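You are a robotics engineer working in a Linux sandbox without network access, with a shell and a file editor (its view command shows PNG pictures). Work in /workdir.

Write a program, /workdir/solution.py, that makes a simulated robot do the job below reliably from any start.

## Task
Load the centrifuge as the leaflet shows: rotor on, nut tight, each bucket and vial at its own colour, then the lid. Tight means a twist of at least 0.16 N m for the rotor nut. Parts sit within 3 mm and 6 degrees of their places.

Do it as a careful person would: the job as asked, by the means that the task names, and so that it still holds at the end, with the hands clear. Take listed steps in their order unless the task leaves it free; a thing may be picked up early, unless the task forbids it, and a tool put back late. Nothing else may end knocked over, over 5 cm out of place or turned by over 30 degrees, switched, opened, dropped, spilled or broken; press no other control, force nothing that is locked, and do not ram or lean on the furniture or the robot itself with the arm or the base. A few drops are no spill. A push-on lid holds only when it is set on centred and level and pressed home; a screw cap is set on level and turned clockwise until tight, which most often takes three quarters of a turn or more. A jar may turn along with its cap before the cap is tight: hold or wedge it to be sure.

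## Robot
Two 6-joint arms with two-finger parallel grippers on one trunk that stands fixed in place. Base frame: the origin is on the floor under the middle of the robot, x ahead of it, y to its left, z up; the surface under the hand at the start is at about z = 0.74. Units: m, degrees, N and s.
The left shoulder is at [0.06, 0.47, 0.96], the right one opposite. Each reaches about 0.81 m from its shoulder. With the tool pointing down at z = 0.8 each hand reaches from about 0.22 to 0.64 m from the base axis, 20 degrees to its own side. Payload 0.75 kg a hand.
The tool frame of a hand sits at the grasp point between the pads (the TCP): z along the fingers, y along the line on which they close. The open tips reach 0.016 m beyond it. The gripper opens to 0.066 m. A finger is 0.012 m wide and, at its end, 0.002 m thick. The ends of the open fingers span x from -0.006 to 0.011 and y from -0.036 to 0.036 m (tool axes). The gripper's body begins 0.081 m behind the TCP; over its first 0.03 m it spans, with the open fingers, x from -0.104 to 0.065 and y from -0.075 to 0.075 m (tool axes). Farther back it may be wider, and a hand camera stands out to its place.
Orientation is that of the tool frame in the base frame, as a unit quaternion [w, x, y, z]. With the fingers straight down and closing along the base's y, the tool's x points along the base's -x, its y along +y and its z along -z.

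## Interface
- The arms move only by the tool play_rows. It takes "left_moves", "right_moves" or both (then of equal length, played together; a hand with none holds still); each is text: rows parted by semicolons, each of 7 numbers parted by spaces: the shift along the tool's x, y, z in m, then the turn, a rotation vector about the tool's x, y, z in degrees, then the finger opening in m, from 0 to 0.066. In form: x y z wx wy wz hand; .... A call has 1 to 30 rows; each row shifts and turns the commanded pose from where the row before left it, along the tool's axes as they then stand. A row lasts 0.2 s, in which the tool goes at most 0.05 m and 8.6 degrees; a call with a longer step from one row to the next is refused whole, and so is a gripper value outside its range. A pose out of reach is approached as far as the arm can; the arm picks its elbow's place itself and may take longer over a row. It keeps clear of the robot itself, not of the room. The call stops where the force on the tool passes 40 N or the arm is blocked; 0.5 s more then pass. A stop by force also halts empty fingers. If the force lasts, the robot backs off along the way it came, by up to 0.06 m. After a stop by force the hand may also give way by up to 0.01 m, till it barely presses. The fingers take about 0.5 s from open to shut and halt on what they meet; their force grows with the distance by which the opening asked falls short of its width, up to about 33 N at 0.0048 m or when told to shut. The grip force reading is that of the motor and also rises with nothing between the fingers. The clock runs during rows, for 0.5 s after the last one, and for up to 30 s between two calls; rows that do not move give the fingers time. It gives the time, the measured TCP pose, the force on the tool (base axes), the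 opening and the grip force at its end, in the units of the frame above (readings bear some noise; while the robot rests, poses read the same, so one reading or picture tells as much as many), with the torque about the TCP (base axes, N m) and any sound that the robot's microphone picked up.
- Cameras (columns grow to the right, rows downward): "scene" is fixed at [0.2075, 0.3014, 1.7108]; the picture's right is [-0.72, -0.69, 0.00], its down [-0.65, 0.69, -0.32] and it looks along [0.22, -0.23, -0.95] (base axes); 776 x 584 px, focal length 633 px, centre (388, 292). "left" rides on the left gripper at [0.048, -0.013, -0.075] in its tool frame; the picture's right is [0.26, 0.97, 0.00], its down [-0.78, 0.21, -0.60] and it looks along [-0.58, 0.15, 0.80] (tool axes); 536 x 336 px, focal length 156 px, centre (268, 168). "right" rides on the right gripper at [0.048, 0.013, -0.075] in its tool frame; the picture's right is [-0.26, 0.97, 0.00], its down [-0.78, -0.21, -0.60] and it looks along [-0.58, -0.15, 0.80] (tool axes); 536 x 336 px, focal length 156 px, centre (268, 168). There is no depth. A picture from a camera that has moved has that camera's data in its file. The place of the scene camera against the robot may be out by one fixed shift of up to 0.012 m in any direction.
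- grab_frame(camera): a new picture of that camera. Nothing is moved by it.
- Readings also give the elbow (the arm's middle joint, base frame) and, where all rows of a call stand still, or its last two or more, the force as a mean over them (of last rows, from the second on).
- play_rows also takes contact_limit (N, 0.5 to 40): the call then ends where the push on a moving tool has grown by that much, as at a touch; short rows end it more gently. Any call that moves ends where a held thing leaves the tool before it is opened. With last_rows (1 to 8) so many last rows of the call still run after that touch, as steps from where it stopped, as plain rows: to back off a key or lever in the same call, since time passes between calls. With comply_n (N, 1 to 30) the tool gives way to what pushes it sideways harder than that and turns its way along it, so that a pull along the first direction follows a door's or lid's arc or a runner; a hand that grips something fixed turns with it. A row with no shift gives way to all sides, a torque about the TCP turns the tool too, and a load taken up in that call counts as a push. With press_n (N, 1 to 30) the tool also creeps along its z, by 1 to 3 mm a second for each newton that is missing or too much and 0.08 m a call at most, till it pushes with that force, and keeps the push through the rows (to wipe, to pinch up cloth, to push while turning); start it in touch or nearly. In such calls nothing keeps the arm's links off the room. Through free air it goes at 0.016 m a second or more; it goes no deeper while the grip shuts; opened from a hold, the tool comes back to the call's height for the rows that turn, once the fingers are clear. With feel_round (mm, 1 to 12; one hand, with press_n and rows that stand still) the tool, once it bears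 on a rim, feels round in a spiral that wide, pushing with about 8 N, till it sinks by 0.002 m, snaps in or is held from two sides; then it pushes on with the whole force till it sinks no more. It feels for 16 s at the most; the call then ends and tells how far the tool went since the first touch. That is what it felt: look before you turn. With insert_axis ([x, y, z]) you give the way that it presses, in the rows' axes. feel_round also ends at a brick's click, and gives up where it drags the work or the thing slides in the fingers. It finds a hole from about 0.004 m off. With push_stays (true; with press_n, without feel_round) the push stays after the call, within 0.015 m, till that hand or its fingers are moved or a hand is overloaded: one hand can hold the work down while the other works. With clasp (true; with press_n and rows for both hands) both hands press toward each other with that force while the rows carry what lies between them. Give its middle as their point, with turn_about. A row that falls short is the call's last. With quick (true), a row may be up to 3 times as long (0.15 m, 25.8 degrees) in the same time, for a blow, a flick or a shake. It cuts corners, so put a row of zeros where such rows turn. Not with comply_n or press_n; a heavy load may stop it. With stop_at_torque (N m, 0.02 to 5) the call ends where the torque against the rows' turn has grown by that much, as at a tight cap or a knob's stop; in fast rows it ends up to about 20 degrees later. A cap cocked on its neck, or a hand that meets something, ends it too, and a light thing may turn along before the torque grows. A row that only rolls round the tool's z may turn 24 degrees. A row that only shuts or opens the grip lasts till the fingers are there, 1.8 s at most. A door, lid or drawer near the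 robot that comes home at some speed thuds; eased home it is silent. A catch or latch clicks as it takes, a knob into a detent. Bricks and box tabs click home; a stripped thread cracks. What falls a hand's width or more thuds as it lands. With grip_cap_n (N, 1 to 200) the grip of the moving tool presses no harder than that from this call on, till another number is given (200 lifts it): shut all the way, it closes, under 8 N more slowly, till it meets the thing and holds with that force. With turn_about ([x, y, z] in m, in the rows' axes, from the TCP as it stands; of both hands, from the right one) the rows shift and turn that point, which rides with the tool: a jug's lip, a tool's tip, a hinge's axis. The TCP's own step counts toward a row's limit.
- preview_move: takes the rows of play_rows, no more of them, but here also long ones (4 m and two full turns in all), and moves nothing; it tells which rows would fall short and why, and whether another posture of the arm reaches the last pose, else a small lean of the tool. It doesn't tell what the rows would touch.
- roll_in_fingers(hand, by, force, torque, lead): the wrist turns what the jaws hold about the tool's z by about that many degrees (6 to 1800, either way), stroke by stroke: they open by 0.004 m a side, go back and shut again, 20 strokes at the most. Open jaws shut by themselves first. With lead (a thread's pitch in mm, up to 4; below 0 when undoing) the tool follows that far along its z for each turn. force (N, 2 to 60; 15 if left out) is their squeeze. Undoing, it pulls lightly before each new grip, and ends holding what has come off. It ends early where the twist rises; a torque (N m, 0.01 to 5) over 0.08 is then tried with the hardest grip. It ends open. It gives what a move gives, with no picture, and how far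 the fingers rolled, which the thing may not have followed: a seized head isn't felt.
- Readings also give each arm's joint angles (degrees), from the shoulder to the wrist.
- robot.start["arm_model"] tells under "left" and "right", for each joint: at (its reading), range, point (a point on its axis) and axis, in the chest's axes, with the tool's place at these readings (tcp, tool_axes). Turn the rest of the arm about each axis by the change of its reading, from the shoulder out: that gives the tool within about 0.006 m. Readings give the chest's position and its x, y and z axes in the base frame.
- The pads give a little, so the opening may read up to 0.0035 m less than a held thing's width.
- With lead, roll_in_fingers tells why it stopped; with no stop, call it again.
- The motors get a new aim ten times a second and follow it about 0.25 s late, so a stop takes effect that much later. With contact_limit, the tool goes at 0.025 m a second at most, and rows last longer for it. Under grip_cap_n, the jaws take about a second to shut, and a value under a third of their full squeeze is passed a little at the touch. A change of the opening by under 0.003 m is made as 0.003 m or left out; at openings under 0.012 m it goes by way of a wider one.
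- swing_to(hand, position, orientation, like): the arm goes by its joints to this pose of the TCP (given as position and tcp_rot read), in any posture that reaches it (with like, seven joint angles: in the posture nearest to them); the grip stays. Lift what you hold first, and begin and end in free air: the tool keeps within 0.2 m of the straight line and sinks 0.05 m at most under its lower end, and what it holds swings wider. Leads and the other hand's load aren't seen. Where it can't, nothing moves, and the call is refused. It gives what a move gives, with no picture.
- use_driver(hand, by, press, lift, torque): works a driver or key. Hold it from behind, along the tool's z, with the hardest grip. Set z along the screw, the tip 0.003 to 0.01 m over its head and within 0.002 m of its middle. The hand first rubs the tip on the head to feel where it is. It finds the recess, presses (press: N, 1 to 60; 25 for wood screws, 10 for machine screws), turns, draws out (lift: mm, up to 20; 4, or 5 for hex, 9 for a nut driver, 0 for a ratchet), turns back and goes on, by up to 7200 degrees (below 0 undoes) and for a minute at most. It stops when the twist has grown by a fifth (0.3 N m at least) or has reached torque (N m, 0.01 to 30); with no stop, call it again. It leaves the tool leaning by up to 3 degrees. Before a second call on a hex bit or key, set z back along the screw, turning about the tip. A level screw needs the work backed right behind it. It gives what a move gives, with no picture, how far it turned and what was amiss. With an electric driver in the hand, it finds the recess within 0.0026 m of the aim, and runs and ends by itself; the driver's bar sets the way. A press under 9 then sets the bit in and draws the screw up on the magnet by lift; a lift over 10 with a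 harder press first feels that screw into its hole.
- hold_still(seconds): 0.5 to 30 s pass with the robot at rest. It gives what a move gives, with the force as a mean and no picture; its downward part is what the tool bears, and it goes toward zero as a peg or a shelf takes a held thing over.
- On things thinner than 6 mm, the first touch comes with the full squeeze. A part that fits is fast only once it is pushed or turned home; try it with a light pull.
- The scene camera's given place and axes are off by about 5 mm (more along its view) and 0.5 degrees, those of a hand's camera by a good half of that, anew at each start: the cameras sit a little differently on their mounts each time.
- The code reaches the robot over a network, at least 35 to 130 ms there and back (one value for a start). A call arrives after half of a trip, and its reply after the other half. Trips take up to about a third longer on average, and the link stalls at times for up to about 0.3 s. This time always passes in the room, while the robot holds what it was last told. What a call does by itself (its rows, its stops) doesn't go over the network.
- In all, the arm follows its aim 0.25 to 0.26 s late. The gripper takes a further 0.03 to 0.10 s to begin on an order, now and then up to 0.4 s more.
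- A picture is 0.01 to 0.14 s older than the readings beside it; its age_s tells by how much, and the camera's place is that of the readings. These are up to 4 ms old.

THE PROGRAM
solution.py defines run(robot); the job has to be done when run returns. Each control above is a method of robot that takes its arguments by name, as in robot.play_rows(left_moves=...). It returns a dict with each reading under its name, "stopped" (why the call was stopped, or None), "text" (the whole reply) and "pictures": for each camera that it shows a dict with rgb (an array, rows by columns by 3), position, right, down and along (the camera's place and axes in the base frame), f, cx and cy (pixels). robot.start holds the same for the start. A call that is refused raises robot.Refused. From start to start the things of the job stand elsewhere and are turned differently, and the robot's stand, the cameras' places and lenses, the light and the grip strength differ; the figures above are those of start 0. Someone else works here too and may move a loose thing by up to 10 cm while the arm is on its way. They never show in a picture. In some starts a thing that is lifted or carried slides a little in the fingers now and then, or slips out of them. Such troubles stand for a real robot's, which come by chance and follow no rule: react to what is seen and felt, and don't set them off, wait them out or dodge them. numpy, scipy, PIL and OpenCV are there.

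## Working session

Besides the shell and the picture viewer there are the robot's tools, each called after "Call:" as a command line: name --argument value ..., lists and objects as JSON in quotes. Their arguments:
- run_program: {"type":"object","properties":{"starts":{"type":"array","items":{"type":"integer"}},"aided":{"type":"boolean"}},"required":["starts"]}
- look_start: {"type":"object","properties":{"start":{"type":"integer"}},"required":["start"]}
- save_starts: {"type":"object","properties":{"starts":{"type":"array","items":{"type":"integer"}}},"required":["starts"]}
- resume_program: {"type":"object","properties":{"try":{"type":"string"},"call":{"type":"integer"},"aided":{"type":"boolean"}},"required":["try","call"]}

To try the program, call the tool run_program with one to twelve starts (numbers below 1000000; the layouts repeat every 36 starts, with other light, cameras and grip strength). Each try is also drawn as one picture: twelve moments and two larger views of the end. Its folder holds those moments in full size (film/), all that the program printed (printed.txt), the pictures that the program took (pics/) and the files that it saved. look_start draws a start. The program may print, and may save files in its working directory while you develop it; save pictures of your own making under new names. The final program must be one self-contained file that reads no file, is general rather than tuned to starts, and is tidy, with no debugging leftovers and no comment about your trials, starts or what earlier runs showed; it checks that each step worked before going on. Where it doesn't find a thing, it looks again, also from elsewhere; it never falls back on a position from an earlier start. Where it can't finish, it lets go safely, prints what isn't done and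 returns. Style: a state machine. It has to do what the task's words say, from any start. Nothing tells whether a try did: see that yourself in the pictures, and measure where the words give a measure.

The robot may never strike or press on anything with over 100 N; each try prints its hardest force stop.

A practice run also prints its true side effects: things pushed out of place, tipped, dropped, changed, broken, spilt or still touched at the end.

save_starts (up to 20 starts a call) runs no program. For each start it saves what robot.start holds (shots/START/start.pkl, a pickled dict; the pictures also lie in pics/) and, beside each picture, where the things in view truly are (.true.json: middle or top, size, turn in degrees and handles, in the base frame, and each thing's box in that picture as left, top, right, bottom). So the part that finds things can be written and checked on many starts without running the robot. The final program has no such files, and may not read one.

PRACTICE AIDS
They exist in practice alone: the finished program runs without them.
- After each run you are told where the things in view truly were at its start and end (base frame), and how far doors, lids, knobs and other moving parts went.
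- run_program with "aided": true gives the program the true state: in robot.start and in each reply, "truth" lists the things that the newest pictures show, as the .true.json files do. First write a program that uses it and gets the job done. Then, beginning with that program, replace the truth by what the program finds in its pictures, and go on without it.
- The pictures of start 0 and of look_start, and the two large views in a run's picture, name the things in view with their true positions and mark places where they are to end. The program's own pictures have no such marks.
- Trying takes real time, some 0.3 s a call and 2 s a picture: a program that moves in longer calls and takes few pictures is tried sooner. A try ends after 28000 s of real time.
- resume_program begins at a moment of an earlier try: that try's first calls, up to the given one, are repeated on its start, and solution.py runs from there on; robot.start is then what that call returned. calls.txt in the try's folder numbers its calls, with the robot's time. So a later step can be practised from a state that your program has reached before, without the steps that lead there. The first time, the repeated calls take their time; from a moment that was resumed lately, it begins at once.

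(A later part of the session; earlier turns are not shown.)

View /workdir/view/a.png

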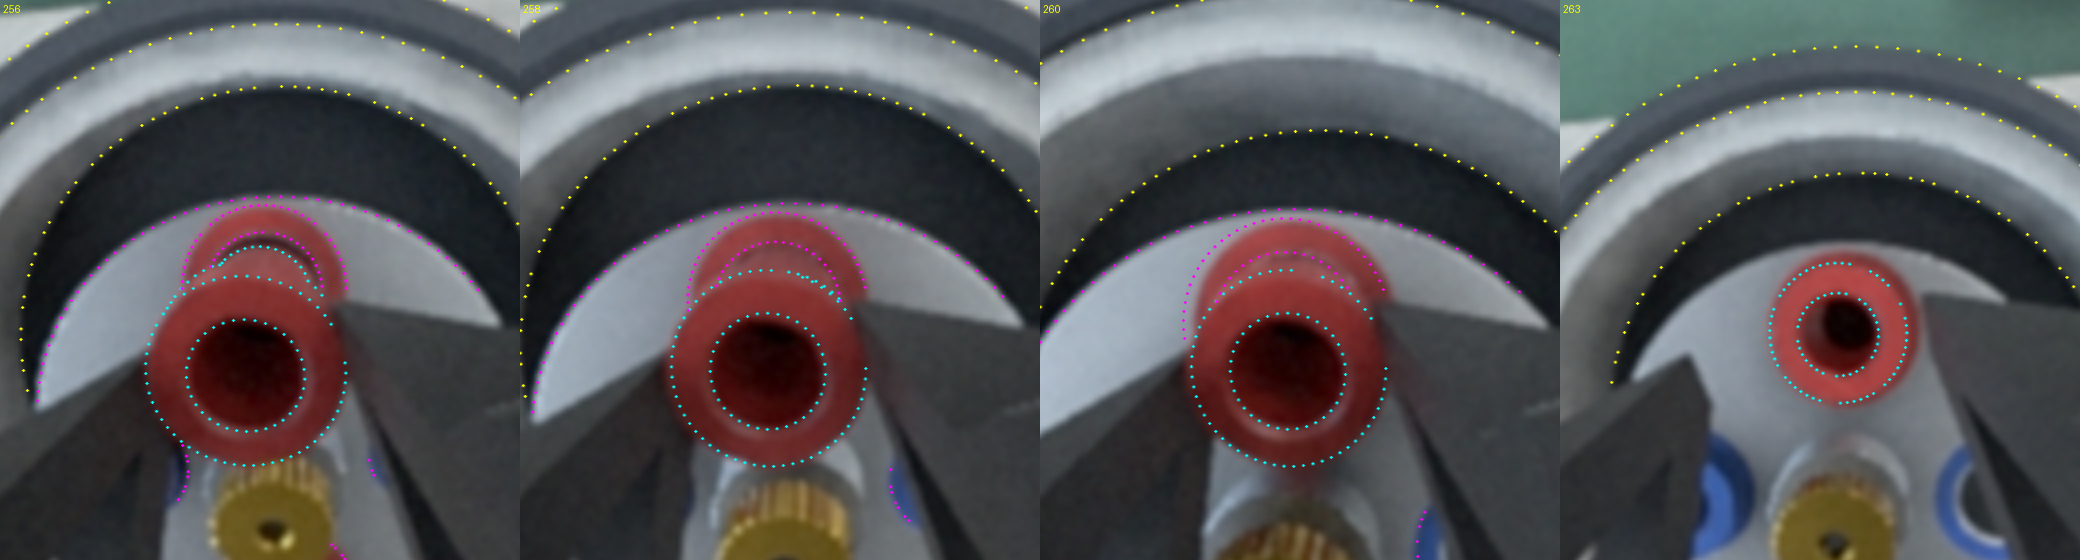

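```bash
cd /workdir && grep -n "" runs/031_start559/trace.txt | awk -F: '{ $1=""; print }' | awk '$1>=250 && $1<=266' | cut -c1-220; echo; for r in runs/031_* runs/032_*; do grep -H SLID $r/trace.txt | cut -c1-220; done
```

```text
 251   look 247/251 d[ 0.5 -0.4  0.1]0.2 rotor 161/187 [-0.  -0.4  0. ]0.2 z94.3
 251     held 75/116 74/115[ 0.2  0.1 -0. ][-0.1  0.3 -0. ] off[-2.7  3.8 64. ]t1.0
 252   move err [-0.9  0.3 -3.7] 0.7 F [14.  13.5 -0.4] tq0.03 op27.6
 253   look 220/224 d[-0.1 -0.1 -0. ]0.1 rotor 144/159 [-0.1 -0.2  0. ]0.4 z94.3
 253     held 76/116 75/115[ 0.2  0.1 -0.1][-0.1  0.3 -0. ] off[-1.1  0.1 49.4]t0.6
 254   move err [ 0.7 -0.3 -1.2] 0.3 F [14.9 13.6 -0.1] tq-0.02 op27.6
 255   move err [ 0.5 -0.8  0.3] 0.2 F [10.9  9.3 -1.3] tq0.01 op27.6
 256   look 344/351 d[-0.1  0.1 -0. ]0.1
 256     held 71/117 75/118[-0.   0.1 -0.1][-0.1 -0.  -0. ] off[ 0.5 -0.3 40.2]t0.5
 257   STAB err [-0.7  0.  -0.1] 0.2 F [-0.3  0.8  3.3] tq0.02 op27.6
 258   look 315/341 d[ 0.4  0.  -0.1]0.1
 258     held 63/103 63/100[0. 0. 0.][0. 0. 0.] SLID[-10.5   0.   -0.2][  0.1 -12.8   0. ] off[-2.1 10.3 26.5]t12.8
 259   STAB err [-2.5  5.2  1. ] 1.1 F [-9.6 -9.9  2.2] tq0.05 op27.6
 260   look 268/353 d[ 0.5 -0.4 -0.2]0.3
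 260     held 53/90 51/89[ 0.  0. -0.][ 0. -0.  0.] off[-1.9  5.4  5.7]t0.6
 260 == release t482 
 262   move err [ 0.2  0.  -1.4] 0.2 F [ 2.3  2.3 -3.9] tq0.03 op36.4
 262 == check t486 red bucket[ 34. -41.  89.] t0 d711
 263   look 352/466 d[-0.1 -0.   0.3]0.2 bucket 67/84 [-0.6  0.1  2.4]0.3 z68.4
 263 == choose t486 
 263 == approach t486 blue bucket[-134. -166.   23.] t0 d604
 263   plan right lean 7 cost 0.1 op43 [-5.4 -0.5 66. ] 0.005 True
 265   look 167/193 d[-0.5 -0.6  0.6]0.2
 265   stock - [] + []
 265 == grasp t492 
 266   move err [-0.4 -1.6  1.3] 0.5 F [1.1 0.2 4.3] tq-0.06 op43.4

runs/031_start465/trace.txt: 69     held 28/83 59/81[0. 0. 0.][0. 0. 0.] SLID[ 0.9  0.2 -1.1][-0.2  7.2  0.2] off[ 0.8  0.2 10.9]t6.3
runs/031_start465/trace.txt:329     held 75/126 89/128[0. 0. 0.][0. 0. 0.] SLID[ 1.7 -0.  -1.2][0.2 1.4 0. ] off[-0.3 -0.3  1.9]t1.2
runs/031_start465/trace.txt:331     held 70/127 96/132[0. 0. 0.][0. 0. 0.] SLID[ 2.2 -0.1 -0.3][ 0.2  2.9 -0. ] off[-0.1  0.4  2.3]t2.2
runs/031_start465/trace.txt:353     held 119/151 133/153[0. 0. 0.][0. 0. 0.] SLID[ 0.7 -0.5 -1. ][ 0.7  0.5 -0.4] off[-2.5 -1.5 48.3]t1.0
runs/031_start465/trace.txt:378     held 93/142 110/143[0. 0. 0.][0. 0. 0.] SLID[ 1.5 -0.1  1.2][ 0.1  1.5 -0. ] off[-7.5  4.1 64.6]t2.2
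runs/031_start465/trace.txt:402     held 104/145 117/145[0. 0. 0.][0. 0. 0.] SLID[ 0.6  0.6 -0.6][-0.7  0.2  0.3]
runs/031_start465/trace.txt:427     held 38/78 45/76[0. 0. 0.][0. 0. 0.] SLID[-0.8 -0.4  0.2][ 0.6 -0.9  0. ]
runs/031_start465/trace.txt:433     held 41/77 53/80[0. 0. 0.][0. 0. 0.] SLID[ 1.7  0.5 -0.6][-0.3  1.4 -0. ] off[-0.   0.5  0.6]t0.7
runs/031_start465/trace.txt:456     held 26/109 73/109[0. 0. 0.][0. 0. 0.] SLID[ 2.  -0.5  1. ][ 0.2  0.9 -0.1] off[-1.  -1.5 39.7]t0.7
runs/031_start465/trace.txt:476     held 60/110 71/110[0. 0. 0.][0. 0. 0.] SLID[-0.8 -0.8  0.9][ 0.7 -0.5 -0.4]
runs/031_start465/trace.txt:480     held 58/109 70/111[0. 0. 0.][0. 0. 0.] SLID[ 1.8  0.5 -1.1][-0.3  2.   0.2] off[-4.8  0.6 57.2]t2.3
runs/031_start465/trace.txt:506     held 47/83 59/84[0. 0. 0.][0. 0. 0.] SLID[ 0.7  0.3 -1. ][-0.2  0.4 -0.4] off[-5.4 -0.7 21.9]t1.6
runs/031_start465/trace.txt:539     held 30/59 44/61[0. 0. 0.][0. 0. 0.] SLID[ 2.9  0.2 -1.9][-0.4  3.   0.2] off[-2.5 -2.2  3.1]t2.9
runs/031_start465/trace.txt:557     held 63/109 80/109[0. 0. 0.][0. 0. 0.] SLID[ 1.1  1.7 -0. ][-1.2  1.5  0.7] off[-16.2  -2.   67.2]t3.0
runs/031_start465/trace.txt:586     held 83/138 94/142[0. 0. 0.][0. 0. 0.] SLID[ 0.1 -0.2  0.7][ 0.1  0.6 -0.1] off[-8.7 -4.2 40.9]t1.4
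runs/031_start465/trace.txt:591     held 88/142 100/141[0. 0. 0.][0. 0. 0.] SLID[-0.1  0.  -0.3][-0.  -0.4  0. ] off[-0.5  1.2 10.9]t0.3
runs/031_start487/trace.txt:295     held 76/108 91/111[0. 0. 0.][0. 0. 0.] SLID[ 1.2  0.8 -1.6][-0.7  1.3  0.4] off[-1.5  1.5 81.4]t1.0
runs/031_start504/trace.txt:210     held 98/150 111/153[0. 0. 0.][0. 0. 0.] SLID[-0.1 -0.3 -0.4][ 0.7 -0.9 -0.4]
runs/031_start504/trace.txt:212     held 114/153 135/152[0. 0. 0.][0. 0. 0.] SLID[ 0.3 -0.1 -0.3][ 0.2  1.  -0.1] off[-1.3 -3.4 74.2]t1.6
runs/031_start504/trace.txt:221     held 35/48 44/52[0. 0. 0.][0. 0. 0.] SLID[ 2.3 -0.1 -2.4][ 0.1  4.6 -0. ] off[-2.3  0.   7. ]t4.4
runs/031_start504/trace.txt:283     held 77/138 106/139[0. 0. 0.][0. 0. 0.] SLID[-0.4 -1.6 -0.1][ 2.  -0.8 -0.5]
runs/031_start504/trace.txt:366     held 53/102 66/104[0. 0. 0.][0. 0. 0.] SLID[ 0.6 -1.1  0.1][ 1.   0.8 -0.4] off[-1.8 -0.1 43.5]t1.0
runs/031_start504/trace.txt:386     held 48/93 57/95[0. 0. 0.][0. 0. 0.] SLID[ 3.2 -1.3 -1.7][ 1.1  3.4 -0.3] off[-6.1 -2.3 75.5]t3.5
runs/031_start504/trace.txt:391     held 48/95 63/94[0. 0. 0.][0. 0. 0.] SLID[-2.5  0.9  1.1][-0.8 -2.6  0.3] off[ 2.1 -1.1 43.8]t2.3
runs/031_start504/trace.txt:395     held 38/53 45/54[0. 0. 0.][0. 0. 0.] SLID[ 2.2 -0.1 -1. ][ 0.1  2.1 -0. ] off[-2.7  0.4  1.9]t2.5
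runs/031_start504/trace.txt:410     held 48/58 55/57[0. 0. 0.][0. 0. 0.] SLID[-0.  -1.4  1. ][-0.   1.   1.4]
runs/031_start504/trace.txt:431     held 39/52 46/58[0. 0. 0.][0. 0. 0.] SLID[-0.6  0.5 -1.5][-0.2 -1.6 -0.4]
runs/031_start507/trace.txt: 72     held 62/84 73/86[0. 0. 0.][0. 0. 0.] SLID[ 1.  -0.1 -1.1][-0.1  1.5  0. ]
runs/031_start507/trace.txt:216     held 89/147 133/151[0. 0. 0.][0. 0. 0.] SLID[ 0.8 -0.9 -2.1][ 1.  -0.2 -0.6]
runs/031_start507/trace.txt:243     held 89/142 102/143[0. 0. 0.][0. 0. 0.] SLID[-0.3  0.5 -0.8][-0.8 -0.9  0.3]
runs/031_start507/trace.txt:245     held 94/143 110/144[0. 0. 0.][0. 0. 0.] SLID[ 0.5  0.1 -0.3][-0.1  1.4  0.1] off[-0.6  2.5 65.1]t1.4
runs/031_start507/trace.txt:279     held 55/78 67/78[0. 0. 0.][0. 0. 0.] SLID[-1.4  0.2  0.6][-0.3 -2.1  0.2] off[0.3 1.5 3.3]t0.9
runs/031_start507/trace.txt:314     held 91/136 103/137[0. 0. 0.][0. 0. 0.] SLID[ 0.5 -1.2 -0.7][ 1.4  0.2 -0.2]
runs/031_start507/trace.txt:377     held 41/51 44/52[0. 0. 0.][0. 0. 0.] SLID[ 4.2  0.  -1.6][ 0.   4.4 -0. ] off[-1.7  1.3  3.9]t3.8
runs/031_start507/trace.txt:421     held 58/100 72/104[0. 0. 0.][0. 0. 0.] SLID[ 2.3 -0.3 -1.4][ 0.2  2.2 -0.1] off[-1.4  2.3 80.7]t1.9
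runs/031_start515/trace.txt: 50     held 350/419 364/419[0. 0. 0.][0. 0. 0.] SLID[ 0.4 -0.   2.2][ 0.  -0.4 -1.6] off[-1.7 -2.2 34.6]t0.5
runs/031_start515/trace.txt:204     held 70/139 83/140[0. 0. 0.][0. 0. 0.] SLID[-0.3 -1.5 -0.3][ 1.6 -0.5 -0.4]
runs/031_start515/trace.txt:213     held 79/139 93/136[0. 0. 0.][0. 0. 0.] SLID[-1.7  0.6  0.8][-0.6 -1.9  0.2] off[ 2.3 -1.1 30. ]t1.9
runs/031_start515/trace.txt:232     held 43/142 98/146[0. 0. 0.][0. 0. 0.] SLID[ 1.1 -0.3  0.3][ 0.2 -2.  -0.1] off[ 1.1  0.  74.5]t1.7
runs/031_start515/trace.txt:283     held 110/147 124/150[0. 0. 0.][0. 0. 0.] SLID[ 0.4  0.7 -0.9][-0.7  0.   0.5]
runs/031_start515/trace.txt:310     held 61/106 83/107[0. 0. 0.][0. 0. 0.] SLID[ 2.1 -0.8 -0.6][ 0.8  2.6 -0.2]
runs/031_start515/trace.txt:334     held 53/100 68/104[0. 0. 0.][0. 0. 0.] SLID[ 3.  -0.7 -0.8][ 0.5  3.5 -0.1]
runs/031_start515/trace.txt:362     held 32/92 68/92[0. 0. 0.][0. 0. 0.] SLID[ 3.9 -0.8  1.8][ 0.6  3.4 -0.1] off[-7.2 -9.2 75.8]t2.7
runs/031_start515/trace.txt:364     held 55/90 67/87[0. 0. 0.][0. 0. 0.] SLID[-2.4  0.5  0.9][-0.5 -2.   0.1] off[ 0.1 -1.6 52.9]t1.3
runs/031_start515/trace.txt:408     held 59/97 69/102[0. 0. 0.][0. 0. 0.] SLID[ 2.5  0.  -0.5][-0.1  2.8  0. ]
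runs/031_start515/trace.txt:410     held 64/101 73/98[0. 0. 0.][0. 0. 0.] SLID[-1.3 -0.   0.1][-0.  -1.5  0. ] off[-5.8 -1.9 74.1]t1.3
runs/031_start523/trace.txt: 69     held 9/85 78/89[0. 0. 0.][0. 0. 0.] SLID[ 3.8 -0.   5.1][ 0.1  2.5 -0.1] off[-3.2  1.8 28.7]t4.7
runs/031_start523/trace.txt: 76     held 53/87 64/87[0. 0. 0.][0. 0. 0.] SLID[ 0.5 -0.1 -0.5][ 0.2  3.  -0.2] off[ 0.5 -0.7 10.6]t2.4
runs/031_start523/trace.txt: 84     held 41/86 66/85[0. 0. 0.][0. 0. 0.] SLID[ 0.7 -0.  -0.8][ 0.1  3.3 -0.1] off[-0.1  0.5  8.3]t2.6
runs/031_start523/trace.txt:310     held 74/107 85/108[0. 0. 0.][0. 0. 0.] SLID[ 0.7  0.7 -0.4][-0.8  1.2  0.4] off[ 0.9  3.1 82.8]t0.7
runs/031_start523/trace.txt:359     held 58/98 70/103[0. 0. 0.][0. 0. 0.] SLID[ 4.2  0.9 -1.5][-0.7  4.1  0.2] off[-3.7 -2.3 78.7]t4.2
runs/031_start523/trace.txt:441     held 34/53 42/60[0. 0. 0.][0. 0. 0.] SLID[ 7.6  0.2 -1.8][-0.3  7.6  0. ] off[-5.  -4.7  4.5]t7.5
runs/031_start523/trace.txt:460     held 66/110 75/110[0. 0. 0.][0. 0. 0.] SLID[ 0.5  0.6 -0.8][-0.7  0.8  0.4] off[-1.7 -0.2 61.9]t1.1
runs/031_start523/trace.txt:467     held 35/51 41/51[0. 0. 0.][0. 0. 0.] SLID[ 1.8 -0.1 -1.3][-0.1  1.7  0.1] off[-2.4 -0.3  3.6]t1.8
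runs/031_start523/trace.txt:485     held 53/113 73/118[0. 0. 0.][0. 0. 0.] SLID[ 0.1 -1.7  0.2][ 1.8  0.3 -1.3]
runs/031_start523/trace.txt:487     held 71/119 81/115[0. 0. 0.][0. 0. 0.] SLID[-0.4  1.4  0.8][-1.3 -0.4  1. ] off[-8.7 -2.5 33.4]t1.1
runs/031_start537/trace.txt:318     held 81/125 92/126[0. 0. 0.][0. 0. 0.] SLID[-0.1  0.8  0.2][-1.1 -0.2 -0. ]
runs/031_start537/trace.txt:367     held 80/142 112/145[0. 0. 0.][0. 0. 0.] SLID[ 2.3  0.4 -0.6][-0.3  3.2  0.1] off[-2.9 -0.8 67.5]t3.5
runs/031_start537/trace.txt:391     held 87/147 107/147[0. 0. 0.][0. 0. 0.] SLID[-0.2  0.8  0.1][-1.3 -0.8  0.6]
runs/031_start537/trace.txt:398     held 101/147 118/148[0. 0. 0.][0. 0. 0.] SLID[ 0.5  0.5 -0.2][-0.7  1.2  0.3] off[-0.9 -1.4 37.6]t1.0
runs/031_start537/trace.txt:454     held 81/113 93/114[0. 0. 0.][0. 0. 0.] SLID[ 1.3 -1.8 -1.3][ 1.3  1.5 -1. ] off[-0.1 -2.7 44.9]t1.9
runs/031_start537/trace.txt:475     held 58/109 70/109[0. 0. 0.][0. 0. 0.] SLID[ 1.2 -1.5 -1. ][ 1.4  1.3 -0.8] off[-2.8 -1.6 78.1]t2.0
runs/031_start537/trace.txt:524     held 60/107 69/112[0. 0. 0.][0. 0. 0.] SLID[ 1.9  0.9 -1.5][-0.9  1.9  0.5] off[-0.7 -0.2 78.4]t2.1
runs/031_start537/trace.txt:526     held 63/111 74/114[0. 0. 0.][0. 0. 0.] SLID[ 0.7 -1.  -0.5][ 0.9  0.6 -0.6] off[-0.8 -1.6 62.7]t1.3
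runs/031_start540/trace.txt: 35     held 327/405 365/405[0. 0. 0.][0. 0. 0.] SLID[ 0.6 -0.  -0.5][-1.   0.7 -2.3] off[0.8 1.7 1.9]t0.1
runs/031_start540/trace.txt:249     held 32/50 42/52[0. 0. 0.][0. 0. 0.] SLID[ 1.8 -0.1 -2.3][ 0.   4.3 -0. ] off[0.2 3.2 5.6]t4.1
runs/031_start540/trace.txt:265     held 117/149 132/152[0. 0. 0.][0. 0. 0.] SLID[-0.7  0.7  0.2][-1.  -1.   0.6] off[-3.5  1.5 65.3]t0.8
runs/031_start540/trace.txt:360     held 45/108 86/106[0. 0. 0.][0. 0. 0.] SLID[0.6 0.2 2.5][-0.2 -0.3  0.1] off[ 0.7 -2.4 68. ]t0.9
runs/031_start540/trace.txt:391     held 62/105 76/105[0. 0. 0.][0. 0. 0.] SLID[-0.9 -1.1  0.7][ 1.  -0.9 -0.4] off[-1.  -1.5 47.5]t0.9
runs/031_start540/trace.txt:417     held 55/97 65/97[0. 0. 0.][0. 0. 0.] SLID[ 1.  -0.5  0.2][ 0.5  1.2 -0.1] off[-1.6 -0.4 49.1]t1.0
runs/031_start540/trace.txt:438     held 65/80 75/80[0. 0. 0.][0. 0. 0.] SLID[-0.  -0.6 -0.4][ 0.2 -0.2  0.6]
runs/031_start543/trace.txt: 56     held 374/404 376/404[0. 0. 0.][0. 0. 0.] SLID[ 1.  -0.2 -0.6][ 0.1  3.  -0.7] off[-0.5  0.  17. ]t2.8
runs/031_start543/trace.txt: 76     held 60/84 70/84[0. 0. 0.][0. 0. 0.] SLID[ 0.9 -0.  -1. ][-0.3  0.8  0. ] off[-1.9  0.3 26. ]t1.1
runs/031_start543/trace.txt:258     held 88/139 103/140[0. 0. 0.][0. 0. 0.] SLID[-0.3 -0.7 -0.4][ 0.8 -0.8 -0.3]
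runs/031_start543/trace.txt:262     held 98/140 111/141[0. 0. 0.][0. 0. 0.] SLID[ 0.4 -0.1 -0.2][ 0.2  1.1 -0.1] off[ 0.1 -0.9 52.8]t1.0
runs/031_start543/trace.txt:333     held 83/134 99/134[0. 0. 0.][0. 0. 0.] SLID[-0.3 -1.6 -0.6][ 1.8 -0.8 -0.2]
runs/031_start543/trace.txt:357     held 53/94 62/94[0. 0. 0.][0. 0. 0.] SLID[ 0.2 -0.9 -0. ][ 0.9  0.  -0.2]
runs/031_start543/trace.txt:432     held 55/108 79/106[0. 0. 0.][0. 0. 0.] SLID[-1.6  1.8  4. ][-0.   0.1  1.5]
runs/031_start543/trace.txt:463     held 34/50 42/55[0. 0. 0.][0. 0. 0.] SLID[ 6.   0.1 -1.3][-0.1  5.9  0. ] off[-4.4  3.8  4.5]t6.1
runs/031_start551/trace.txt:242     held 90/145 105/147[0. 0. 0.][0. 0. 0.] SLID[-0.2 -1.1 -0.3][ 1.2 -0.9 -0.5] off[ 2.9 -2.4 75.9]t1.5
runs/031_start551/trace.txt:345     held 56/97 64/99[0. 0. 0.][0. 0. 0.] SLID[ 1.  -0.6  0.1][ 0.6  1.5 -0.2]
runs/031_start551/trace.txt:373     held 51/92 59/91[0. 0. 0.][0. 0. 0.] SLID[ 0.5 -0.   0.1][ 0.   1.4 -0. ] off[-3.5 -6.2 74.8]t1.8
runs/031_start551/trace.txt:421     held 54/93 70/96[0. 0. 0.][0. 0. 0.] SLID[ 2.  -1.5 -0.6][ 1.4  1.8 -0.2] off[-8.2 -1.7 75.4]t2.6
runs/031_start551/trace.txt:449     held 14/124 96/126[0. 0. 0.][0. 0. 0.] SLID[1.2 0.  2.8][ 0.1  0.8 -0. ] off[-7.1 -3.3 33.5]t1.5
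runs/031_start559/trace.txt:258     held 63/103 63/100[0. 0. 0.][0. 0. 0.] SLID[-10.5   0.   -0.2][  0.1 -12.8   0. ] off[-2.1 10.3 26.5]t12.8
runs/031_start559/trace.txt:303     held 78/112 92/113[0. 0. 0.][0. 0. 0.] SLID[ 0.9 -0.2 -1.1][ 0.4  1.3 -0.2] off[-0.6  0.2 61.3]t0.9
runs/031_start559/trace.txt:353     held 49/98 58/96[0. 0. 0.][0. 0. 0.] SLID[-3.5 -0.2  0.5][-0.1 -4.   0. ]
runs/031_start559/trace.txt:355     held 61/96 70/103[0. 0. 0.][0. 0. 0.] SLID[ 5.6  1.2 -2. ][-1.   5.7  0.2] off[-9.   0.6 74.8]t6.3
runs/031_start559/trace.txt:362     held 47/94 54/92[0. 0. 0.][0. 0. 0.] SLID[-3.8  0.1  0.9][-0.1 -4.3  0. ] off[ 3.1  2.6 35.5]t4.2
runs/031_start559/trace.txt:431     held 49/92 53/86[0. 0. 0.][0. 0. 0.] SLID[1.9 0.3 5. ][-0.1  5.1 -0.3] off[-1.5  7.8 34.5]t4.4
runs/031_start573/trace.txt:331     held 73/128 92/129[0. 0. 0.][0. 0. 0.] SLID[ 1.7  0.7 -1. ][-0.7  1.3 -0. ] off[-0.4 -0.9  1.5]t1.3
runs/031_start573/trace.txt:333     held 63/128 88/136[0. 0. 0.][0. 0. 0.] SLID[ 4.3 -0.2 -0.6][ 0.3  5.7 -0. ] off[-0.   0.2  2.1]t4.8
runs/031_start573/trace.txt:378     held 97/146 113/148[0. 0. 0.][0. 0. 0.] SLID[ 0.5  0.7 -0.3][-1.   0.4  0.4] off[-2.1  0.9 55.8]t0.8
runs/031_start573/trace.txt:456     held 25/45 32/45[0. 0. 0.][0. 0. 0.] SLID[ 0.8  0.2 -0.9][-0.3  1.   0.2] off[-0.8 -1.1  3.2]t0.7
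runs/031_start573/trace.txt:531     held 64/109 72/119[0. 0. 0.][0. 0. 0.] SLID[ 2.5  0.8 -2. ][-0.5  2.1  0.3] off[-2.6 -1.7 36.8]t2.2
runs/031_start573/trace.txt:533     held 37/68 49/70[0. 0. 0.][0. 0. 0.] SLID[-0.6  0.1 -0.4][-0.1 -1.4  0.1] off[ 0.7 -0.1  2.9]t1.4
runs/032_start577/trace.txt:304     held 125/150 140/150[0. 0. 0.][0. 0. 0.] SLID[ 0.2 -0.6 -1.1][ 0.9 -0.  -0.5] off[-0.6 -0.4 75. ]t1.3
runs/032_start577/trace.txt:327     held 110/156 143/156[0. 0. 0.][0. 0. 0.] SLID[-0.8  1.7  0.3][-2.  -1.3  1.1]
runs/032_start577/trace.txt:338     held 53/82 67/83[0. 0. 0.][0. 0. 0.] SLID[-1.5 -0.3  0.5][ 0.4 -2.2 -0.2] off[1.  1.  5.5]t2.7
runs/032_start577/trace.txt:365     held 17/20 57/80[0. 0. 0.][0. 0. 0.] SLID[-0.5 -0.2  0.7][-0.  -0.5 -0.3]
runs/032_start577/trace.txt:368     held 47/79 55/80[0. 0. 0.][0. 0. 0.] SLID[-0.1 -0.   0.1][-0.   1.6 -0.1] off[-1.8  1.4 25.3]t1.6
runs/032_start577/trace.txt:400     held 78/123 90/123[0. 0. 0.][0. 0. 0.] SLID[-0.3 -0.1 -0.6][-0.2 -0.4  0.1] off[ 0.4 -0.4 29.8]t1.0
runs/032_start577/trace.txt:518     held 82/109 94/109[0. 0. 0.][0. 0. 0.] SLID[ 0.7 -0.7 -0.3][ 0.6  1.  -0.2]
runs/032_start578/trace.txt: 97     held 63/87 75/88[0. 0. 0.][0. 0. 0.] SLID[-0.2  0.2 -0.3][-0. -1.  0.]
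runs/032_start578/trace.txt:356     held 81/153 125/157[0. 0. 0.][0. 0. 0.] SLID[-0.  -0.   2.6][ 0.  -1.7 -0. ] off[-0.4 -1.3 60.6]t1.2
runs/032_start578/trace.txt:427     held 93/150 109/150[0. 0. 0.][0. 0. 0.] SLID[ 0.5  0.8 -0.4][-1.   0.4  0.4] off[-0.9  0.7 53.4]t0.7
runs/032_start578/trace.txt:480     held 75/111 87/111[0. 0. 0.][0. 0. 0.] SLID[ 0.5 -1.1 -0.8][ 1.   0.3 -0.8] off[-1.  -0.7 48.2]t1.1
runs/032_start578/trace.txt:497     held 64/106 74/106[0. 0. 0.][0. 0. 0.] SLID[ 1.1 -2.3 -0.5][ 2.   1.3 -0.8]
runs/032_start578/trace.txt:499     held 66/106 77/108[0. 0. 0.][0. 0. 0.] SLID[ 1.6 -0.6 -1.1][ 0.5  1.2 -0.2] off[-1.3  2.9 74.4]t1.7
runs/032_start578/trace.txt:504     held 65/108 77/107[0. 0. 0.][0. 0. 0.] SLID[-1.5  0.9  1. ][-0.7 -1.3  0.3] off[ 0.9 -1.2 44.9]t1.1
runs/032_start578/trace.txt:529     held 53/116 65/125[0. 0. 0.][0. 0. 0.] SLID[ 3.3  0.3 -2.4][-0.2  3.6  0.1] off[-3.2 -2.6 60.3]t3.6
runs/032_start578/trace.txt:536     held 32/67 43/63[0. 0. 0.][0. 0. 0.] SLID[-2.6 -0.1  0.8][ 0.  -3.6 -0. ] off[2.7 0.4 3.4]t3.5
runs/032_start580/trace.txt:361     held 81/153 124/151[0. 0. 0.][0. 0. 0.] SLID[-2.1  0.1  1.2][-0.2 -3.2  0.1]
runs/032_start580/trace.txt:415     held 97/148 115/151[0. 0. 0.][0. 0. 0.] SLID[ 0.7 -0.2 -1.2][ 0.1  0.2 -0. ] off[-1.1  0.9 53.6]t0.6
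runs/032_start580/trace.txt:510     held 70/121 75/123[0. 0. 0.][0. 0. 0.] SLID[ 3.5  1.  -2.1][-0.8  3.8  0.6]
runs/032_start580/trace.txt:514     held 66/123 76/126[0. 0. 0.][0. 0. 0.] SLID[-2.   0.3  0.3][-0.2 -3.   0.2] off[ 2.1  1.9 64.5]t3.2
runs/032_start580/trace.txt:517     held 69/126 84/127[0. 0. 0.][0. 0. 0.] SLID[ 2.1 -0.6 -1.3][ 0.5  2.5 -0.4] off[-3.7 -1.8 46. ]t2.8
runs/032_start580/trace.txt:521     held 40/71 54/77[0. 0. 0.][0. 0. 0.] SLID[-2.2  0.   0.8][ 0.1 -3.1 -0.1] off[1.3 1.7 4.9]t2.9
runs/032_start581/trace.txt:323     held 80/145 113/147[0. 0. 0.][0. 0. 0.] SLID[ 1.2  0.1 -2.1][-0.1  0.2  0.1]
runs/032_start581/trace.txt:350     held 64/151 110/155[0. 0. 0.][0. 0. 0.] SLID[ 1.1  2.1 -2. ][-2.1  1.1  1.2]
runs/032_start581/trace.txt:378     held 95/151 108/150[0. 0. 0.][0. 0. 0.] SLID[-0.9 -0.   0.8][ 0.  -1.1 -0. ] off[-4.8  1.6 66.3]t0.4
runs/032_start581/trace.txt:477     held 74/127 91/128[0. 0. 0.][0. 0. 0.] SLID[ 0.4  0.5 -0.8][-0.5  0.3  0.4] off[ 2.  -0.5 78.5]t0.7
runs/032_start581/trace.txt:502     held 60/116 74/116[0. 0. 0.][0. 0. 0.] SLID[ 1.7 -1.8 -1.3][ 1.5  1.9 -0.9]
runs/032_start581/trace.txt:530     held 82/111 93/110[0. 0. 0.][0. 0. 0.] SLID[ 0.5  0.5 -0. ][-0.6  0.6  0.2] off[-4.7  1.7 68.7]t1.9
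runs/032_start582/trace.txt: 50     held 344/428 346/428[0. 0. 0.][0. 0. 0.] SLID[ 2.2 -0.   3. ][-0.3 -0.5 -0.6] off[-6.4 -5.4 19.7]t0.3
runs/032_start582/trace.txt:105     held 46/93 76/90[0. 0. 0.][0. 0. 0.] SLID[ 1.6  0.1 -1.9][ 0.3  8.3 -0.1] off[ 1.8 -1.6 12.1]t6.8
runs/032_start582/trace.txt:304     held 101/152 132/155[0. 0. 0.][0. 0. 0.] SLID[ 0.4 -0.8 -1. ][ 1.3  0.5 -0.8] off[ 1.2 -1.4 75.3]t1.2
runs/032_start582/trace.txt:357     held 86/134 101/135[0. 0. 0.][0. 0. 0.] SLID[ 0.2  0.7 -0.9][-0.9 -0.5  0.1] off[-5.6  1.4 25.4]t0.9
runs/032_start582/trace.txt:377     held 83/142 106/145[0. 0. 0.][0. 0. 0.] SLID[-0.1 -1.  -0.1][ 1.5 -0.7 -0.6]
runs/032_start582/trace.txt:379     held 91/145 103/147[0. 0. 0.][0. 0. 0.] SLID[ 0.3 -0.1 -0.6][ 0.2  1.  -0.1] off[-2.6 -1.8 74.2]t0.5
runs/032_start582/trace.txt:404     held 68/159 124/161[0. 0. 0.][0. 0. 0.] SLID[0.  0.  3.9][ 0.2 -3.6 -0.1]
runs/032_start582/trace.txt:411     held 42/160 131/159[0. 0. 0.][0. 0. 0.] SLID[1.8 0.  2.5][-0.3 -0.1  0.2] off[ 1.1  0.3 38.4]t1.4
runs/032_start582/trace.txt:431     held 68/112 80/113[0. 0. 0.][0. 0. 0.] SLID[ 0.5 -0.3 -0.8][ 0.6  0.6 -0.3]
runs/032_start582/trace.txt:433     held 34/114 95/114[0. 0. 0.][0. 0. 0.] SLID[1.7 0.3 2.2][-0. -0.  0.] off[-11.2  -7.3  64.7]t1.4
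runs/032_start582/trace.txt:483     held 58/95 68/96[0. 0. 0.][0. 0. 0.] SLID[ 1.   0.6 -0.1][-0.3  0.9  0.1]
runs/032_start582/trace.txt:528     held 29/50 43/50[0. 0. 0.][0. 0. 0.] SLID[2.3 0.3 0.6][-0.3  1.9  0.1] off[-0.1  1.4  4.2]t1.3
runs/032_start583/trace.txt: 53     held 30/84 48/81[0. 0. 0.][0. 0. 0.] SLID[-1.2  0.2  1.6][ 0.  -5.1  0. ]
runs/032_start583/trace.txt: 55     held 57/81 69/83[0. 0. 0.][0. 0. 0.] SLID[ 0.4  0.  -0.3][0.1 3.3 0. ] off[-5.   0.5 24.7]t3.7
runs/032_start583/trace.txt:222     held 114/145 129/146[0. 0. 0.][0. 0. 0.] SLID[ 0.3 -0.3 -1.1][ 0.5 -0.  -0.2] off[-1.3  0.4 53.5]t0.4
runs/032_start583/trace.txt:326     held 99/143 117/146[0. 0. 0.][0. 0. 0.] SLID[ 0.4  0.7 -0.5][-1.   0.7  0.4] off[-8.3  0.8 61.2]t2.9
runs/032_start583/trace.txt:354     held 85/114 98/116[0. 0. 0.][0. 0. 0.] SLID[ 0.1 -0.6 -0.1][ 0.7  0.1 -0.3] off[-5.5 -2.5 69.4]t1.3
runs/032_start583/trace.txt:404     held 46/94 55/92[0. 0. 0.][0. 0. 0.] SLID[ 0.   1.1 -0.3][-1.   0.1  0.1]
runs/032_start583/trace.txt:406     held 55/93 66/96[0. 0. 0.][0. 0. 0.] SLID[ 1.  -1.   0.5][ 1.1  1.6 -0.1] off[-5.1 -1.9 74.2]t2.8
runs/032_start583/trace.txt:430     held 55/96 70/98[0. 0. 0.][0. 0. 0.] SLID[ 1.1 -0.9  0.2][ 0.9  1.4 -0.1]
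runs/032_start584/trace.txt: 75     held 9/86 75/88[0. 0. 0.][0. 0. 0.] SLID[ 1.8 -0.   2.6][-0.4 -3.4  0.2] off[-10.   -5.9  30.6]t2.3
runs/032_start584/trace.txt:230     held 65/143 104/141[0. 0. 0.][0. 0. 0.] SLID[-1.2  0.2  2.9][-0.2 -2.9  0.1] off[ 1.2  3.6 59.9]t1.5
runs/032_start584/trace.txt:354     held 56/101 68/103[0. 0. 0.][0. 0. 0.] SLID[ 1.2  0.3 -0.7][-0.2  1.2  0.1] off[-1.9 -1.  74.2]t1.5
runs/032_start584/trace.txt:407     held 69/108 82/108[0. 0. 0.][0. 0. 0.] SLID[-0.1  0.   2.2][ 0.1 -0.2 -0. ] off[-2.1 -6.  68.3]t1.4
runs/032_start584/trace.txt:436     held 63/107 73/109[0. 0. 0.][0. 0. 0.] SLID[ 1.9  0.8 -1.3][-0.8  2.1  0.3] off[-2.8 -1.  60.4]t2.3
runs/032_start585/trace.txt: 26     held 280/407 311/409[0. 0. 0.][0. 0. 0.] SLID[ 1.  -0.1  2.7][ 0.9 -0.4  1.6] off[-1.4 -2.  23.1]t0.2
runs/032_start585/trace.txt:338     held 103/149 133/151[0. 0. 0.][0. 0. 0.] SLID[ 0.1 -0.7 -0.6][ 1.1 -0.6 -1.1]
runs/032_start585/trace.txt:369     held 112/151 138/156[0. 0. 0.][0. 0. 0.] SLID[ 0.5  0.9 -1.3][-0.7 -0.4  0.5] off[-2.7 -1.7 50.4]t0.7
runs/032_start585/trace.txt:411     held 114/158 133/158[0. 0. 0.][0. 0. 0.] SLID[ 0.  -1.  -0.3][ 1.3 -0.3 -0.8]
runs/032_start585/trace.txt:415     held 113/157 129/156[0. 0. 0.][0. 0. 0.] SLID[ 0.3 -0.2 -0.7][ 0.1  1.5 -0. ] off[-1.2  0.7 53.5]t1.7
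runs/032_start585/trace.txt:441     held 117/156 141/158[0. 0. 0.][0. 0. 0.] SLID[ 0.8 -0.  -1.3][ 0.3 -0.5 -0.2] off[-3.8 -1.1 52.2]t0.7
runs/032_start585/trace.txt:516     held 60/116 81/119[0. 0. 0.][0. 0. 0.] SLID[ 0.8 -1.6 -0.5][ 1.4  1.  -0.8]
runs/032_start585/trace.txt:574     held 17/130 82/138[0. 0. 0.][0. 0. 0.] SLID[ 5.1 -0.4  4.4][ 0.4  1.4 -0.3] off[-10.8  -5.4  34. ]t1.8
runs/032_start585/trace.txt:583     held 59/139 77/141[0. 0. 0.][0. 0. 0.] SLID[ 1.5  0.2 -1. ][-0.1  2.2  0.1] off[ 1.1 -0.1  1.2]t1.4
runs/032_start586/trace.txt: 38     held 318/390 321/390[0. 0. 0.][0. 0. 0.] SLID[ 0.7 -0.  -0.7][ 0.2  2.7 -0.3] off[-1.2  0.3 40.2]t0.3
runs/032_start586/trace.txt:374     held 72/127 84/128[0. 0. 0.][0. 0. 0.] SLID[ 1.2  0.1 -0.6][-0.1  1.1  0. ] off[-0.5 -1.2  1.8]t1.3
runs/032_start586/trace.txt:376     held 72/128 89/130[0. 0. 0.][0. 0. 0.] SLID[ 2.9 -0.  -0.3][ 0.1  3.6 -0. ] off[-0.3 -0.6  2.2]t3.1
runs/032_start586/trace.txt:393     held 73/144 98/144[0. 0. 0.][0. 0. 0.] SLID[ 0.2 -1.  -0.9][ 1.6 -0.8 -0.7]
runs/032_start586/trace.txt:402     held 82/129 96/144[0. 0. 0.][0. 0. 0.] SLID[ 1.1 -0.2 -1.2][ 0.3  1.6 -0.1] off[-0.3 -0.3 30.8]t0.6
runs/032_start588/trace.txt:318     held 72/104 89/109[0. 0. 0.][0. 0. 0.] SLID[ 1.4  0.  -2.1][ 0.2  1.4 -0.1]
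runs/032_start588/trace.txt:346     held 62/106 74/105[0. 0. 0.][0. 0. 0.] SLID[0.3 0.8 0.1][-0.7  0.7  0.3] off[-1.2 -1.2 77.1]t0.9
runs/032_start588/trace.txt:370     held 63/113 72/115[0. 0. 0.][0. 0. 0.] SLID[ 1.8  1.1 -1.1][-0.8  2.2  0.5] off[ 0.6 -0.4 84.9]t1.6
runs/032_start588/trace.txt:399     held 70/108 88/109[0. 0. 0.][0. 0. 0.] SLID[ 1.3 -1.1 -0.2][ 0.9  1.6 -0.4] off[-4.9 -1.  54.6]t1.9
runs/032_start595/trace.txt:300     held 79/110 90/109[0. 0. 0.][0. 0. 0.] SLID[ 0.8 -0.1 -0.6][ 0.1  1.5 -0.1] off[ 4.2  1.7 83. ]t0.8
runs/032_start595/trace.txt:327     held 65/108 78/103[0. 0. 0.][0. 0. 0.] SLID[-0.9  1.   4.4][ 0.  -3.7  0.8] off[ 1.  -2.5 30.8]t3.5
runs/032_start595/trace.txt:357     held 55/94 58/91[0. 0. 0.][0. 0. 0.] SLID[-3.5  0.3  1.1][-0.3 -3.6  0.1]
runs/032_start595/trace.txt:359     held 58/90 69/97[0. 0. 0.][0. 0. 0.] SLID[ 4.5 -0.2 -1.3][ 0.3  5.  -0.1] off[-1.9 -3.4 77.5]t5.0
runs/032_start595/trace.txt:368     held 39/55 45/57[0. 0. 0.][0. 0. 0.] SLID[ 1.7 -0.1 -0.7][ 0.2  1.4 -0. ] off[-1.  -1.1  1.1]t1.6
runs/032_start595/trace.txt:415     held 49/88 56/83[0. 0. 0.][0. 0. 0.] SLID[ 1.4 -0.   4.7][-0.   3.9 -0.1] off[-4.1  5.  12. ]t4.3
runs/032_start595/trace.txt:417     held 46/50 49/50[0. 0. 0.][0. 0. 0.] SLID[-1.9  0.1 -3.6][-0.  -3.9 -0. ] off[ 5.2  0.1 -0.6]t3.9
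runs/032_start595/trace.txt:430     held 49/86 57/89[0. 0. 0.][0. 0. 0.] SLID[ 4.   0.4 -0.3][-0.3  4.6  0. ]
runs/032_start595/trace.txt:432     held 52/89 53/86[0. 0. 0.][0. 0. 0.] SLID[-3.6 -0.8  0.6][ 0.6 -3.8 -0.1] off[ 1.8  3.8 74.6]t3.8
runs/032_start595/trace.txt:441     held 36/53 39/56[0. 0. 0.][0. 0. 0.] SLID[ 5.1 -0.  -0.9][ 0.1  5.3 -0. ] off[-3.7 -3.7  4.7]t5.4
runs/032_start595/trace.txt:454     held 84/110 95/111[0. 0. 0.][0. 0. 0.] SLID[ 0.9  0.2 -0.7][-0.4  1.1  0.2]
runs/032_start631/trace.txt: 60     held 45/82 64/80[0. 0. 0.][0. 0. 0.] SLID[ 0.7 -0.  -0.7][ 0.2  3.8 -0.1] off[ 0.6 -1.2 12.1]t2.9
runs/032_start631/trace.txt: 71     held 46/80 57/81[0. 0. 0.][0. 0. 0.] SLID[ 0.5  0.  -0.5][-0.   3.1  0. ] off[-0.5 -0.9 30.4]t2.4
runs/032_start631/trace.txt:227     held 90/137 102/140[0. 0. 0.][0. 0. 0.] SLID[-0.3  0.8  0.1][-1.2 -0.3  0.3] off[-4.7  3.3 61.3]t1.5
runs/032_start631/trace.txt:259     held 59/102 70/103[0. 0. 0.][0. 0. 0.] SLID[-3.   0.  -0.1][-0.1 -4.  -0. ] off[ 0.3  2.3 26.9]t4.3
runs/032_start631/trace.txt:276     held 93/133 106/133[0. 0. 0.][0. 0. 0.] SLID[-0.   1.1 -0.1][-1.4 -0.1  0.2]
runs/032_start631/trace.txt:313     held 33/49 39/49[0. 0. 0.][0. 0. 0.] SLID[ 2.3  0.  -2. ][-0.3  2.6  0.2] off[-2.2 -1.9  4.9]t2.5
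runs/032_start631/trace.txt:354     held 56/98 63/95[0. 0. 0.][0. 0. 0.] SLID[-3.3  0.1  0.9][-0.2 -3.3  0.1]
runs/032_start631/trace.txt:356     held 51/95 63/101[0. 0. 0.][0. 0. 0.] SLID[ 4.3  1.  -1.3][-0.8  4.5  0.2] off[-6.7  0.3 72. ]t5.1
runs/032_start631/trace.txt:363     held 45/90 54/88[0. 0. 0.][0. 0. 0.] SLID[-2.9 -0.1  0.8][-0.1 -3.3  0. ] off[ 1.9  2.5 33.9]t3.0
runs/032_start631/trace.txt:386     held 62/111 72/111[0. 0. 0.][0. 0. 0.] SLID[ 0.8 -0.2  1.2][0. 0. 0.] off[-2.3  0.2  9.6]t88.2
runs/032_start631/trace.txt:388     held 53/111 66/111[0. 0. 0.][0. 0. 0.] SLID[-0.8  0.1 -1.4][-0. -0. -0.] off[-0.3 -3.1  1.5]t87.0
runs/032_start631/trace.txt:412     held 49/108 74/107[0. 0. 0.][0. 0. 0.] SLID[-0.   0.1 -0.9][ 0. -0.  0.] off[2.6 0.6 2.6]t87.6
runs/032_start631/trace.txt:485     held 77/106 87/108[0. 0. 0.][0. 0. 0.] SLID[ 0.5  0.8 -0.4][-0.8  0.9  0.4] off[ 0.2  0.3 36.5]t0.9
runs/032_start631/trace.txt:508     held 75/132 86/132[0. 0. 0.][0. 0. 0.] SLID[-0.5 -0.4  1.6][ 0.5 -0.3 -0.4] off[-5.2 -2.5 34.5]t1.0
```

```bash
cd /workdir && ls runs/032_start577 | head -40; cat tools/sum.py; cat tools/slots.py | head -40; grep -n "TIGHT\|tighten" -A12 runs/032_start577/trace.txt | head -80 | cut -c1-200
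```

```text
calls.txt
ck_14.pkl
ck_24.pkl
ck_290.pkl
ck_302.pkl
ck_316.pkl
ck_327.pkl
ck_341.pkl
ck_353.pkl
ck_377.pkl
ck_391.pkl
ck_405.pkl
ck_417.pkl
ck_431.pkl
ck_444.pkl
ck_458.pkl
ck_46.pkl
ck_469.pkl
ck_483.pkl
ck_49.pkl
ck_494.pkl
ck_508.pkl
ck_518.pkl
ck_534.pkl
ck_544.pkl
ck_558.pkl
ck_71.pkl
ck_82.pkl
ck_96.pkl
film
film.png
log.pkl
pics
printed.txt
solution.py
trace.txt
views.pkl
import sys,re
for run in sys.argv[1:]:
    L=open(f'/workdir/runs/{run}/trace.txt').read().split('\n'); print('#',run); cur=''; st=''
    for i,l in enumerate(L):
        m=re.match(r' *(\d+) == (\w+) t(\d+) ?(.*)',l)
        if m:
            st=m[2]
            if st in('approach','tighten','survey','finish','put_aside'):
                if cur: print(cur)
                cur='%s %s'%(m[1],m[4].split('[')[0]+(' t'+m[4].split(' t')[1].split()[0] if m[4] and ' t0' not in m[4] else '') if st=='approach' else st.upper())
        elif ' plan ' in l: w=l.split(); cur+=' %s%s/%s%s'%(w[2][0].upper(),w[4],w[6],'' if w[-1]=='True' else ' STAGE')
        elif 'SETBACK' in l: cur+=' !!%s:%s'%(l.split()[0],l.split('SETBACK')[1][:70])
        elif 'END' in l or 'CUT' in l or 'Error' in l: print(cur); cur=l[:40]
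        elif ' held ' in l:
            if 'SLID' in l: cur+=' slid'+re.sub(r' +',' ',re.search(r'SLID(\[.*?\]\[.*?\])',l)[1])
            if st=='insert' and 'off[' in l:
                o=[float(x) for x in re.search(r'off\[(.*?)\]',l)[1].split()]
                if 'STAB' in L[i-2]: cur+=' (%.1f %.1f %.0f)'%tuple(o)
        elif 'stock' in l and not l.endswith('[] + []') and int(l.split()[0])>3: cur+=' '+re.sub(r' +',' ',l.split('stock')[1]).replace("'",'').replace('.','')[:150]
        elif 'look2' in l: cur+=' look2'
        elif '!!' in l and 'stopped' not in l: cur+=' '+l.split('!!')[1][:80]
        elif '!!' in l and st=='tighten': cur+=' stop@'+l.split()[0]
    print(cur)
from dv import *
run=sys.argv[1]; L=loadlog(run); VV=load(f'/workdir/runs/{run}/views.pkl')
for d in VV:
    if d['n'] not in map(int,sys.argv[2:]): continue
    v,bs=getview(L,d); r=[x for x in v.blockers if isinstance(x,Rotor)][0]; line=str(d['n'])
    for col,at in r.holes:
        H=outer(r.T,(*at,0)); there=[b for b in v.blockers if isinstance(b,(Bucket,Vial)) and norm(b.T[:2,3]-H[:2])<.008]
        for sort in (Bucket,Vial):
            have=[b for b in there if type(b) is sort]
            if sort is Vial and not there: continue
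            if sort is Bucket and len(there)==2: continue
            xy=H[:2] if sort is Bucket else [b for b in there if type(b) is Bucket][0].T[:2,3]
            p=sort(pose((*xy,sort.seat)),col); keep=v.blockers; v.blockers=[b for b in keep if b not in have]
            f=align(v,loose=p,loose_cov=variances(.0012,.0012,.001,0,0,0)); v.blockers=keep
            line+='  %s%s %d/%d'%(sort.kind[0].upper() if have else sort.kind[0],'+' if have else '-',f.hits[1],f.samples[1])
    print(line)
127: 96 == tighten t162 
128- 98   look 498/646 d[ 0.7 -0.1  0.4]0.3 rotor nut 73/96 [ 0.1 -0.4  0.5]0.0 z125.5
129- 99   move err [ 0.   0.2 -0.8] 0.3 F [-1.4  0.8  2.5] tq0.06 op32.5
130-101   STAB err [-0.3 -0.6 -0.9] 0.6 F [-12.9   7.9  -1.7] tq0.10 op24.4
131-103   move err [-1.5 -0.6  0.1] 0.4 F [-8.2  7.3  0.5] tq0.01 op34.2
132-104   look 475/629 d[ 0.9 -0.5  0.5]0.4 rotor nut 66/93 [ 0. -0. -0.]0.0 z125.4
133-106   STAB err [-0.2 -1.1  0.9] 0.9 F [-11.3   6.8  -1.2] tq0.10 op24.6
134-108   move err [-0.6  0.1 -0.7] 0.3 F [-3.5  4.2  0.4] tq0.03 op34.7
135-109   look 476/627 d[ 0.5 -0.6  0.6]0.3 rotor nut 62/93 [-0.1  0.  -0.2]0.0 z125.2
136-111   STAB err [-0.2 -1.3  0.3] 0.6 F [-13.8   8.8  -0.5] tq0.12 op24.4
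137-113   move err [ 0.2  0.1 -0.9] 0.4 F [-8.4  9.   0. ] tq-0.01 op34.4
138-114   look 471/624 d[ 0.4 -0.4  0.5]0.3 rotor nut 63/93 [ 0.  -0.  -0.1]0.0 z125.1
139-116   STAB err [-0.3 -1.4 -0.2] 0.5 F [-11.7   6.9  -1.2] tq0.06 op24.4
```

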